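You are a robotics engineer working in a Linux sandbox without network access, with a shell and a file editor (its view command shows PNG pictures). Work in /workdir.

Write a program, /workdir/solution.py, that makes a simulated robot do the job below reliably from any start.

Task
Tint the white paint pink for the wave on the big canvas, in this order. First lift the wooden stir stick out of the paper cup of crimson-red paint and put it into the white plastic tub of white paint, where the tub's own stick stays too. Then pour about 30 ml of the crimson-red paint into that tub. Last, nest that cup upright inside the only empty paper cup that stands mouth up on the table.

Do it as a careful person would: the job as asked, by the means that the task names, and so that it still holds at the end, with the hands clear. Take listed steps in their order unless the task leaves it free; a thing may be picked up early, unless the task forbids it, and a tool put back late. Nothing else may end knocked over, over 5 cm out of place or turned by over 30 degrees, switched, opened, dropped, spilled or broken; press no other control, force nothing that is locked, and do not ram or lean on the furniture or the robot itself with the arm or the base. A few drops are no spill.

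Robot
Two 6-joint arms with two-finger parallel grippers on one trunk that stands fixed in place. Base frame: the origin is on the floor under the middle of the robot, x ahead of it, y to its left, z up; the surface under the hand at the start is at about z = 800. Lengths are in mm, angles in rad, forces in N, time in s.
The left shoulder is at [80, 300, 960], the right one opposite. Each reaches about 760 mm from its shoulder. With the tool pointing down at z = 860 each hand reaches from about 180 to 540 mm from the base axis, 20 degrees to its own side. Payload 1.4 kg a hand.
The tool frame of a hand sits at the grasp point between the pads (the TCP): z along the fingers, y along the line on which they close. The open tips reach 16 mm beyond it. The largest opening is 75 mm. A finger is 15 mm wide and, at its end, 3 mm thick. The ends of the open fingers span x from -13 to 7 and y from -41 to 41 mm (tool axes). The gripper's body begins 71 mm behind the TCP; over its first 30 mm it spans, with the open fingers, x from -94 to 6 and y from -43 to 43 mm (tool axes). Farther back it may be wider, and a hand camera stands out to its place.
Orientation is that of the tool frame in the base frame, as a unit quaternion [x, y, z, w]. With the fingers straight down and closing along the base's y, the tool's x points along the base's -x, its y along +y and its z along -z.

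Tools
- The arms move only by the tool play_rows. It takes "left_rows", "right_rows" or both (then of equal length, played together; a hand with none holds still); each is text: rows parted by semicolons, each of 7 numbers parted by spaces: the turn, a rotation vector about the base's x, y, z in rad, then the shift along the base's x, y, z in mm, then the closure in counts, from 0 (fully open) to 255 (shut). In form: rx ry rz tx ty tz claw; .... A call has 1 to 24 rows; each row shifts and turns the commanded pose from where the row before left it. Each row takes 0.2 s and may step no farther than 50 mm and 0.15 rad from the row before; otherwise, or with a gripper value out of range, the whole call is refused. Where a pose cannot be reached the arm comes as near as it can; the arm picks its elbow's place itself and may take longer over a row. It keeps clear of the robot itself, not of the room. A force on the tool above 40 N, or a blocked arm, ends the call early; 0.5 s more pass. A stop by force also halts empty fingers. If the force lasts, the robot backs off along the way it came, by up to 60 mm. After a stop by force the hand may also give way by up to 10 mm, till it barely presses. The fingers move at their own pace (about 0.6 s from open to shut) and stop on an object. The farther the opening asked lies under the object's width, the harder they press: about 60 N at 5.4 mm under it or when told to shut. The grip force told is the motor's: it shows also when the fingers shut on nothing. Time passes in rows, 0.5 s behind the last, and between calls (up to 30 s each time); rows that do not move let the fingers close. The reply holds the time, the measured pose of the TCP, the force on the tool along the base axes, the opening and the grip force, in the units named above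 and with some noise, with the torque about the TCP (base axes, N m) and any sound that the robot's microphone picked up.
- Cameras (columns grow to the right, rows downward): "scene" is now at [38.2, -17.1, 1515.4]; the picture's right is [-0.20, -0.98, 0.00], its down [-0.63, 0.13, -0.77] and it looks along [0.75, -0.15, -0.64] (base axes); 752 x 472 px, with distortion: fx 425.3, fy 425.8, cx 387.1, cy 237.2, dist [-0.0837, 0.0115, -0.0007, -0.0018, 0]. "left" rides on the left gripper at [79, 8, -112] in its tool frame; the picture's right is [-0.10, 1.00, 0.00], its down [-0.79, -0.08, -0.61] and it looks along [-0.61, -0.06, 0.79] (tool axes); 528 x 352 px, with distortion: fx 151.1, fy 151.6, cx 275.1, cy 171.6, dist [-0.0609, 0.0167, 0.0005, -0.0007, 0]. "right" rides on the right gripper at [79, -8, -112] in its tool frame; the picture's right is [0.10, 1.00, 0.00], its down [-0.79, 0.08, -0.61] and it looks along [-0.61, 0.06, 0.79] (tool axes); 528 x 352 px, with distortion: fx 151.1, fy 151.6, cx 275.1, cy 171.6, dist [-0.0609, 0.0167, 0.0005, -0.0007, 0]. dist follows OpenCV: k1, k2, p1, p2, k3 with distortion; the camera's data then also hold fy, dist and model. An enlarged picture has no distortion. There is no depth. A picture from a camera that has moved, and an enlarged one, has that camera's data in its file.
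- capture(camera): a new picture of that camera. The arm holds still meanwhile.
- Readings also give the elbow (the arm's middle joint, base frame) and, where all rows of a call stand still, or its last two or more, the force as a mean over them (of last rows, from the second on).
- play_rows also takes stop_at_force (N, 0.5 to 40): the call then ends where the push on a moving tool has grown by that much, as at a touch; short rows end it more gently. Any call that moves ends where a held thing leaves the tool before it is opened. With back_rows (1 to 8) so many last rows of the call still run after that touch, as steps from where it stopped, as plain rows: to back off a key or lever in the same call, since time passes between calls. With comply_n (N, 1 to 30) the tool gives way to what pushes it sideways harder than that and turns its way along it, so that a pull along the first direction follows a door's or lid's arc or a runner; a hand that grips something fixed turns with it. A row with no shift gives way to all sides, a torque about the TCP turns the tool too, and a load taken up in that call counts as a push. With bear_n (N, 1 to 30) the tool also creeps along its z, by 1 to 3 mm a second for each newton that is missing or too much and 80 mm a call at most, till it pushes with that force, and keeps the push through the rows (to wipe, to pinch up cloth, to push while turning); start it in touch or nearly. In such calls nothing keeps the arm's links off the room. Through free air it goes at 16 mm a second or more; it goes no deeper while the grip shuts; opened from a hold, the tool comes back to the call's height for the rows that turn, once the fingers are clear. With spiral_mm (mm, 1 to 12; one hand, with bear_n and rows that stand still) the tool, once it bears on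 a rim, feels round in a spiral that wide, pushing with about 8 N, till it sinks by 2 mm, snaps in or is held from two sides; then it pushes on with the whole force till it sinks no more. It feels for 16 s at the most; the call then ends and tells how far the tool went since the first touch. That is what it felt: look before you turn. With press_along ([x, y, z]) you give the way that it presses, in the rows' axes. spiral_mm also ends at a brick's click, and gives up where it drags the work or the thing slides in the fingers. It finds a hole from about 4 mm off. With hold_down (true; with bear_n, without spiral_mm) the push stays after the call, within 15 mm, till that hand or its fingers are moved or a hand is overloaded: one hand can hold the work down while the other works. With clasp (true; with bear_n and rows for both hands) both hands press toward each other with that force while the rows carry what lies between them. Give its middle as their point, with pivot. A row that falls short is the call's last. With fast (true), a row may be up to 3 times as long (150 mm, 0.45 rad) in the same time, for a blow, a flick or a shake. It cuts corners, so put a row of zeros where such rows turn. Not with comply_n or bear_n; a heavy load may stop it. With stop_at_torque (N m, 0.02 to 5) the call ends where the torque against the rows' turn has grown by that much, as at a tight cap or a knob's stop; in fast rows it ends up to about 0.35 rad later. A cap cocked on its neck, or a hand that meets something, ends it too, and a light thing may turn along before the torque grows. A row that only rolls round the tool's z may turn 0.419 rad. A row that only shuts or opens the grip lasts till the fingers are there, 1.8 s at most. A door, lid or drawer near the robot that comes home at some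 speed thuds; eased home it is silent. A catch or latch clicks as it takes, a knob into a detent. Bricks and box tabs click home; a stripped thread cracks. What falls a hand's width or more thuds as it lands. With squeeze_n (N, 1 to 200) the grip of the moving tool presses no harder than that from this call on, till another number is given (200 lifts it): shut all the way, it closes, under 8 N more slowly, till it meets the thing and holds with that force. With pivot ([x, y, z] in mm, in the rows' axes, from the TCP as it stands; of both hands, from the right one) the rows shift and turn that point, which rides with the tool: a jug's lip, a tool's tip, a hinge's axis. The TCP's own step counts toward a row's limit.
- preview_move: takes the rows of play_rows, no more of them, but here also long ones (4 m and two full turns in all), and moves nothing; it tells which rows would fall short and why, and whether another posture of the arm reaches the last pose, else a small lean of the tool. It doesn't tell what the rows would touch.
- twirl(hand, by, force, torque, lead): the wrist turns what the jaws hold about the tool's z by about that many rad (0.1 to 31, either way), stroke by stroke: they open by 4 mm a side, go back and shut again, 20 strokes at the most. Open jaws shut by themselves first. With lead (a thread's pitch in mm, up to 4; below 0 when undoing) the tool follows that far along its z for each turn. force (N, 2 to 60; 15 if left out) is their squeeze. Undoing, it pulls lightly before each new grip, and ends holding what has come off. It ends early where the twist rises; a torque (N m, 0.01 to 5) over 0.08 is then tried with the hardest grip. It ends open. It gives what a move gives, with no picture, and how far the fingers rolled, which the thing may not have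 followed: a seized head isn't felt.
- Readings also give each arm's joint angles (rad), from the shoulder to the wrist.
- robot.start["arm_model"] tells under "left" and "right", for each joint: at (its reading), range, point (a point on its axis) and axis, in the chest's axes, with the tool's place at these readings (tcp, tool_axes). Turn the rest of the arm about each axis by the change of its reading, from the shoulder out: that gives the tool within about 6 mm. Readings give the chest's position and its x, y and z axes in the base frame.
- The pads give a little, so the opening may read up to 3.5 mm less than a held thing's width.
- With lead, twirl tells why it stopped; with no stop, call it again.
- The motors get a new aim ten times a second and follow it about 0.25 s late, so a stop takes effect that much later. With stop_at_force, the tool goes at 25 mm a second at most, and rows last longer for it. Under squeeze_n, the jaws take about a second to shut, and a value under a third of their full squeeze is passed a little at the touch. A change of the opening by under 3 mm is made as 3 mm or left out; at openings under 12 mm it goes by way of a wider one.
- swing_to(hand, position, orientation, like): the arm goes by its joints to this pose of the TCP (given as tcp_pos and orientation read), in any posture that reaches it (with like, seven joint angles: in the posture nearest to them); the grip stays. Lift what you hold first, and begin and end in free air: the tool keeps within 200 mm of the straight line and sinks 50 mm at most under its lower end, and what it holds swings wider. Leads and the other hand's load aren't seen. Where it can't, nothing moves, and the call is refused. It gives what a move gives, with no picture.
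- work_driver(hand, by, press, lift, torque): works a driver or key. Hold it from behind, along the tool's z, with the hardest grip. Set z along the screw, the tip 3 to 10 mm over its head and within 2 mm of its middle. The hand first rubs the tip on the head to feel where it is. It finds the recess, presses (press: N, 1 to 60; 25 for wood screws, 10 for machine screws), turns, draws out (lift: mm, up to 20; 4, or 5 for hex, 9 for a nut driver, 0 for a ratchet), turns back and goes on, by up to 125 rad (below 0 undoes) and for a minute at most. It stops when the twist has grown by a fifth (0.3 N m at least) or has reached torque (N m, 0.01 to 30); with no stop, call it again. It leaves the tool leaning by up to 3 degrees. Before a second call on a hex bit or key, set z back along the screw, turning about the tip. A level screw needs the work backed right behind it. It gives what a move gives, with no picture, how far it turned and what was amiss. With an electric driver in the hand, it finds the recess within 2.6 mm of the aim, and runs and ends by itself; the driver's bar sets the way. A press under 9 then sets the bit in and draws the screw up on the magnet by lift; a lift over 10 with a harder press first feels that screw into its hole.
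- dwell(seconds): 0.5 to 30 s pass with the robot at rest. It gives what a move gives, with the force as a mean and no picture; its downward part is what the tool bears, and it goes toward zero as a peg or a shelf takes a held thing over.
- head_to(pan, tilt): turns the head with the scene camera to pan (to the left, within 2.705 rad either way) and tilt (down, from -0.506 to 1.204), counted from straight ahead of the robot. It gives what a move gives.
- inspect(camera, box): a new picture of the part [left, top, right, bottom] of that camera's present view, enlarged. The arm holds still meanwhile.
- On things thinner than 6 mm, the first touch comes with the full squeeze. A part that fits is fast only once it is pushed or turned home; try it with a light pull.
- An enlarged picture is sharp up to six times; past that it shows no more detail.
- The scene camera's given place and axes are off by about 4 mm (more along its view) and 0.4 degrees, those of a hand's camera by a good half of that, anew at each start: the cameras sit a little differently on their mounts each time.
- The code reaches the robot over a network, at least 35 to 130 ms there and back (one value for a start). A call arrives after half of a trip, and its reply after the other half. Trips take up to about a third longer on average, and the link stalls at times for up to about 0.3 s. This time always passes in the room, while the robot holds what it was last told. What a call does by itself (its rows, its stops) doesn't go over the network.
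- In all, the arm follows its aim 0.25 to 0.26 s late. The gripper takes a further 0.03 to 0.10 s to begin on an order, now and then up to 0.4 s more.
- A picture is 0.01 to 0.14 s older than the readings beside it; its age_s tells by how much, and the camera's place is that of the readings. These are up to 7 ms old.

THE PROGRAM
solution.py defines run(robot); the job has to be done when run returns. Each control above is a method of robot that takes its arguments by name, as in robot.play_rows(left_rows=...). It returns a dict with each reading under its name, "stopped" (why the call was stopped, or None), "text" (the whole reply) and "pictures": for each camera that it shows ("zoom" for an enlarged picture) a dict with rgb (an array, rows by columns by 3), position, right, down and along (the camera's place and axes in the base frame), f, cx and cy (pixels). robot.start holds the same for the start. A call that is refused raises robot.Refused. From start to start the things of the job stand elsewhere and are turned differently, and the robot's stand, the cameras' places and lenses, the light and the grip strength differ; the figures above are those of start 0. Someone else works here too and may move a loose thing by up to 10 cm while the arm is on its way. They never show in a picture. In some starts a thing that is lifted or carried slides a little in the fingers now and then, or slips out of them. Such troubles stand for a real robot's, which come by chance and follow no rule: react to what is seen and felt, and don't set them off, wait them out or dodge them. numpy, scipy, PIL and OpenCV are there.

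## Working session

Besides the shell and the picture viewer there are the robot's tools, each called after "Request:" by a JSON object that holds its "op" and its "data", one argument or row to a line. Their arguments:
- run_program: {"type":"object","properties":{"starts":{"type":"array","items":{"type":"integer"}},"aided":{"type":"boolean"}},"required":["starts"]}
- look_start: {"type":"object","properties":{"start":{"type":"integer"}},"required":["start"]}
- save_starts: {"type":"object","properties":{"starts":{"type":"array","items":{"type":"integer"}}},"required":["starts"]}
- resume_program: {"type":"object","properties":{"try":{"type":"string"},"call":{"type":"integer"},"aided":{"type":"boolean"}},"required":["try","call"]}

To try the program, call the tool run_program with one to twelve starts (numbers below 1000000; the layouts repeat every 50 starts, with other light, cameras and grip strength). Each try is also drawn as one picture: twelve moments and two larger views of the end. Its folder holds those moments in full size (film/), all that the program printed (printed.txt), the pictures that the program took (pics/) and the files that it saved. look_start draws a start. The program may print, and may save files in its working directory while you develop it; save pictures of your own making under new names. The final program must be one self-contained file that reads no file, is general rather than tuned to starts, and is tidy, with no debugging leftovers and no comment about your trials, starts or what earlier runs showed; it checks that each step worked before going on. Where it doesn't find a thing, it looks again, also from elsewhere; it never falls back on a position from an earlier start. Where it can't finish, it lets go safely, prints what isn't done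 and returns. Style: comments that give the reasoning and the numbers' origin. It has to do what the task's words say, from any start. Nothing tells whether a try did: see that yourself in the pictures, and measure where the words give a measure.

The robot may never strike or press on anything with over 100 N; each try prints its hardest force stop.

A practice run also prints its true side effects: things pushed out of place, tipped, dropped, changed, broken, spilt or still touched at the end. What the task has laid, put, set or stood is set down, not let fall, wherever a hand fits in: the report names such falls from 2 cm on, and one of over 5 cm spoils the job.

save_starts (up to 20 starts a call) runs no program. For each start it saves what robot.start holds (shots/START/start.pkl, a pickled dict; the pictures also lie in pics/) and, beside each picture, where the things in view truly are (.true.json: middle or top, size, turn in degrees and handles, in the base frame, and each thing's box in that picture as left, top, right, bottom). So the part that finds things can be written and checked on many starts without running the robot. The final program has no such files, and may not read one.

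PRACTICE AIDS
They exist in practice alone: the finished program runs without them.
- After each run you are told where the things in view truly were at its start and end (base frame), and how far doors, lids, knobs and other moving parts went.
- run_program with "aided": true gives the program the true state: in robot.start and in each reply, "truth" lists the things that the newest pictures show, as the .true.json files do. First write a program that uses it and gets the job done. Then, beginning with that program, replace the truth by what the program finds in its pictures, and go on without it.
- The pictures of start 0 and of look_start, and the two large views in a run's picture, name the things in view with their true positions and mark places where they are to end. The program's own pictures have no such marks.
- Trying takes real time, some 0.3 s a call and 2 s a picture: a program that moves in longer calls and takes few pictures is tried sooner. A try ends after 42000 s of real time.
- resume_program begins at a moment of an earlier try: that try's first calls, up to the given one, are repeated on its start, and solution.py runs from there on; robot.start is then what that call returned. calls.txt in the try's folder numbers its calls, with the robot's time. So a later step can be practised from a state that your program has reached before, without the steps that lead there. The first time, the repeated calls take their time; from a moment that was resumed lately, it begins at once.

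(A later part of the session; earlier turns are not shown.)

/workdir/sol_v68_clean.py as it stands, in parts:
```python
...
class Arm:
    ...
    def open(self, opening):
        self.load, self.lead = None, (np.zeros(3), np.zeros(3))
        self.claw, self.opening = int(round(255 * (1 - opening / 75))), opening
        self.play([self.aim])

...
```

```bash
cd /workdir; cmp solution.py sol_v68_clean.py && echo same; for d in runs/069_*; do echo "$d: $(cat $d/printed.txt)"; done; python3 - <<'E'
from PIL import Image, ImageDraw
import glob
ds=sorted(glob.glob('runs/069_start*'))
W,H=420,300
m=Image.new('RGB',(W*4,H*3))
for i,d in enumerate(ds):
    im=Image.open(d+'/film.png').convert('RGB').crop((220,690,500,890)).resize((W,H),Image.LANCZOS)
    fs=sorted(glob.glob(d+'/film/*'))
    if i==0: print(fs)
    last=[f for f in fs if f.endswith('.png') or f.endswith('.jpg')]
    ImageDraw.Draw(im).text((4,4),d.split('start')[1],fill=(255,255,0))
    m.paste(im,((i%4)*W,(i//4)*H))
m.save('tmp/end069.png')
E
grep -n -i -E "open\(|pickle|imwrite|\.save\(|truth|start [0-9]+|run 0[0-9]+" solution.py | head
```

```text
same
runs/069_start137277: Done: about 31 ml poured.
runs/069_start320143: Done: about 30 ml poured.
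runs/069_start392259: Done: about 31 ml poured.
runs/069_start534074: Done: about 30 ml poured.
runs/069_start555154: Done: about 32 ml poured.
runs/069_start642717: Done: about 32 ml poured.
runs/069_start711233: Done: about 31 ml poured.
runs/069_start724246: Done: about 30 ml poured.
runs/069_start730923: Done: about 37 ml poured.
runs/069_start795692: Done: about 31 ml poured.
runs/069_start80288: Done: about 27 ml poured.
runs/069_start873521: Done: about 32 ml poured.
['runs/069_start137277/film/00_0s.png', 'runs/069_start137277/film/01_18s.png', 'runs/069_start137277/film/02_30s.png', 'runs/069_start137277/film/03_51s.png', 'runs/069_start137277/film/04_68s.png', 'runs/069_start137277/film/05_85s.png', 'runs/069_start137277/film/06_96s.png', 'runs/069_start137277/film/07_115s.png', 'runs/069_start137277/film/08_138s.png', 'runs/069_start137277/film/09_166s.png', 'runs/069_start137277/film/10_185s.png', 'runs/069_start137277/film/11_199s.png']
847:    The motors' readings are some mm and degrees off the truth. `offset` and `twist` hold that
1014:    def open(self, opening):
1448:        arm.open(opening)
1503:        arm.open(STICK_OPENING)
1540:        arm.open(TABLE_OPENING)
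1609:        arm.open(75)
```

View /workdir/tmp/end069.png

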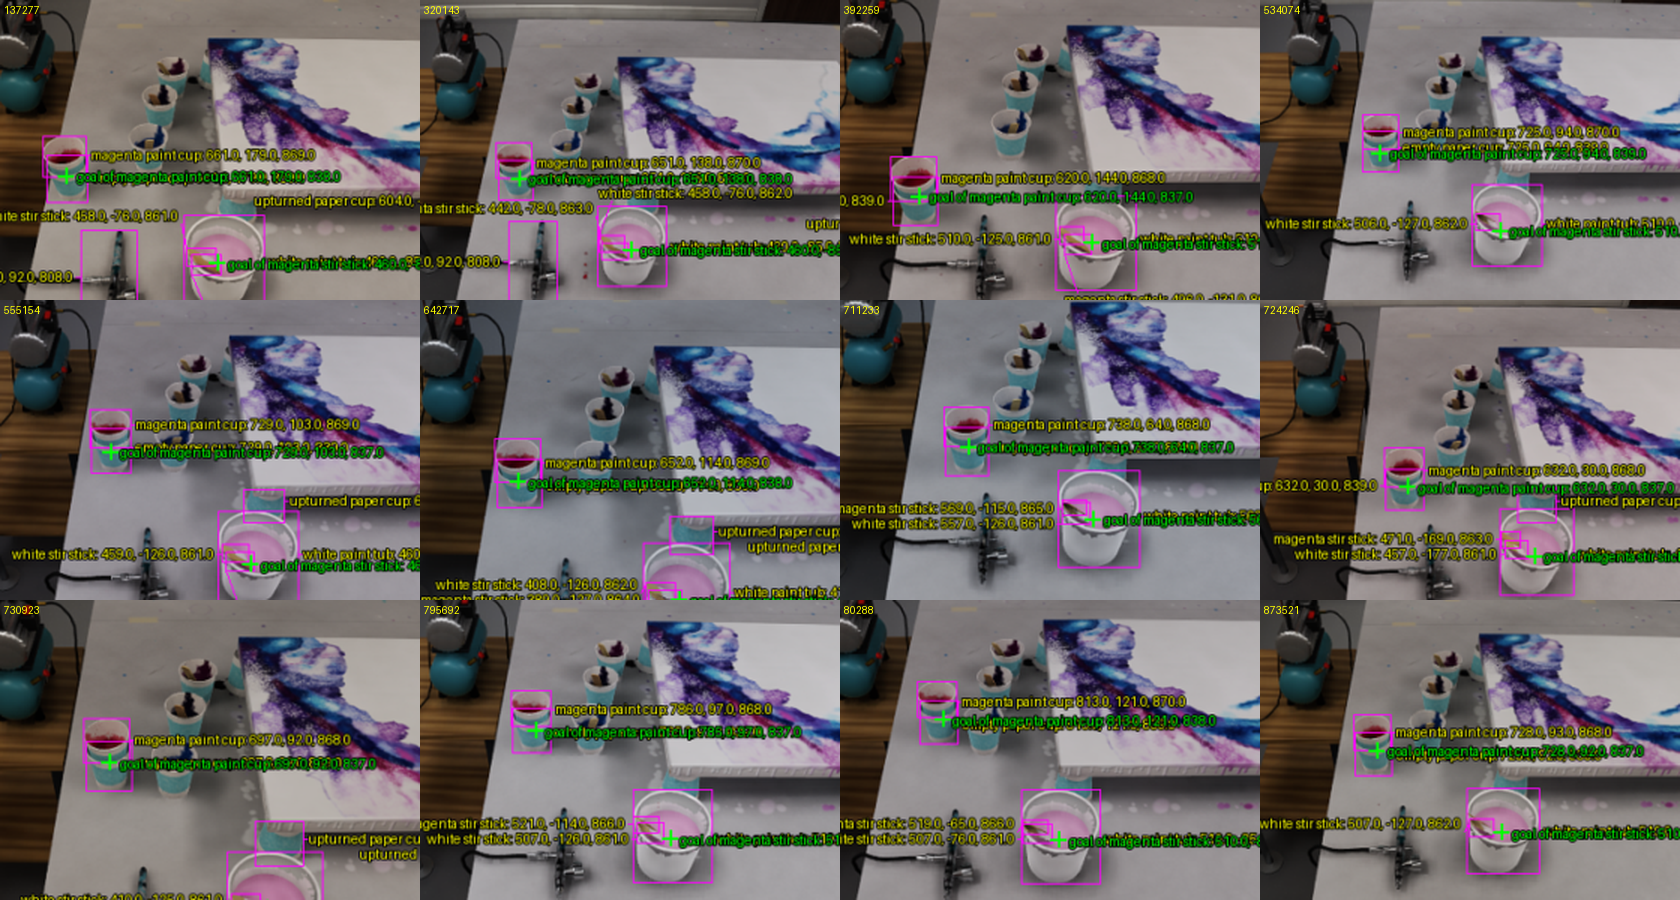

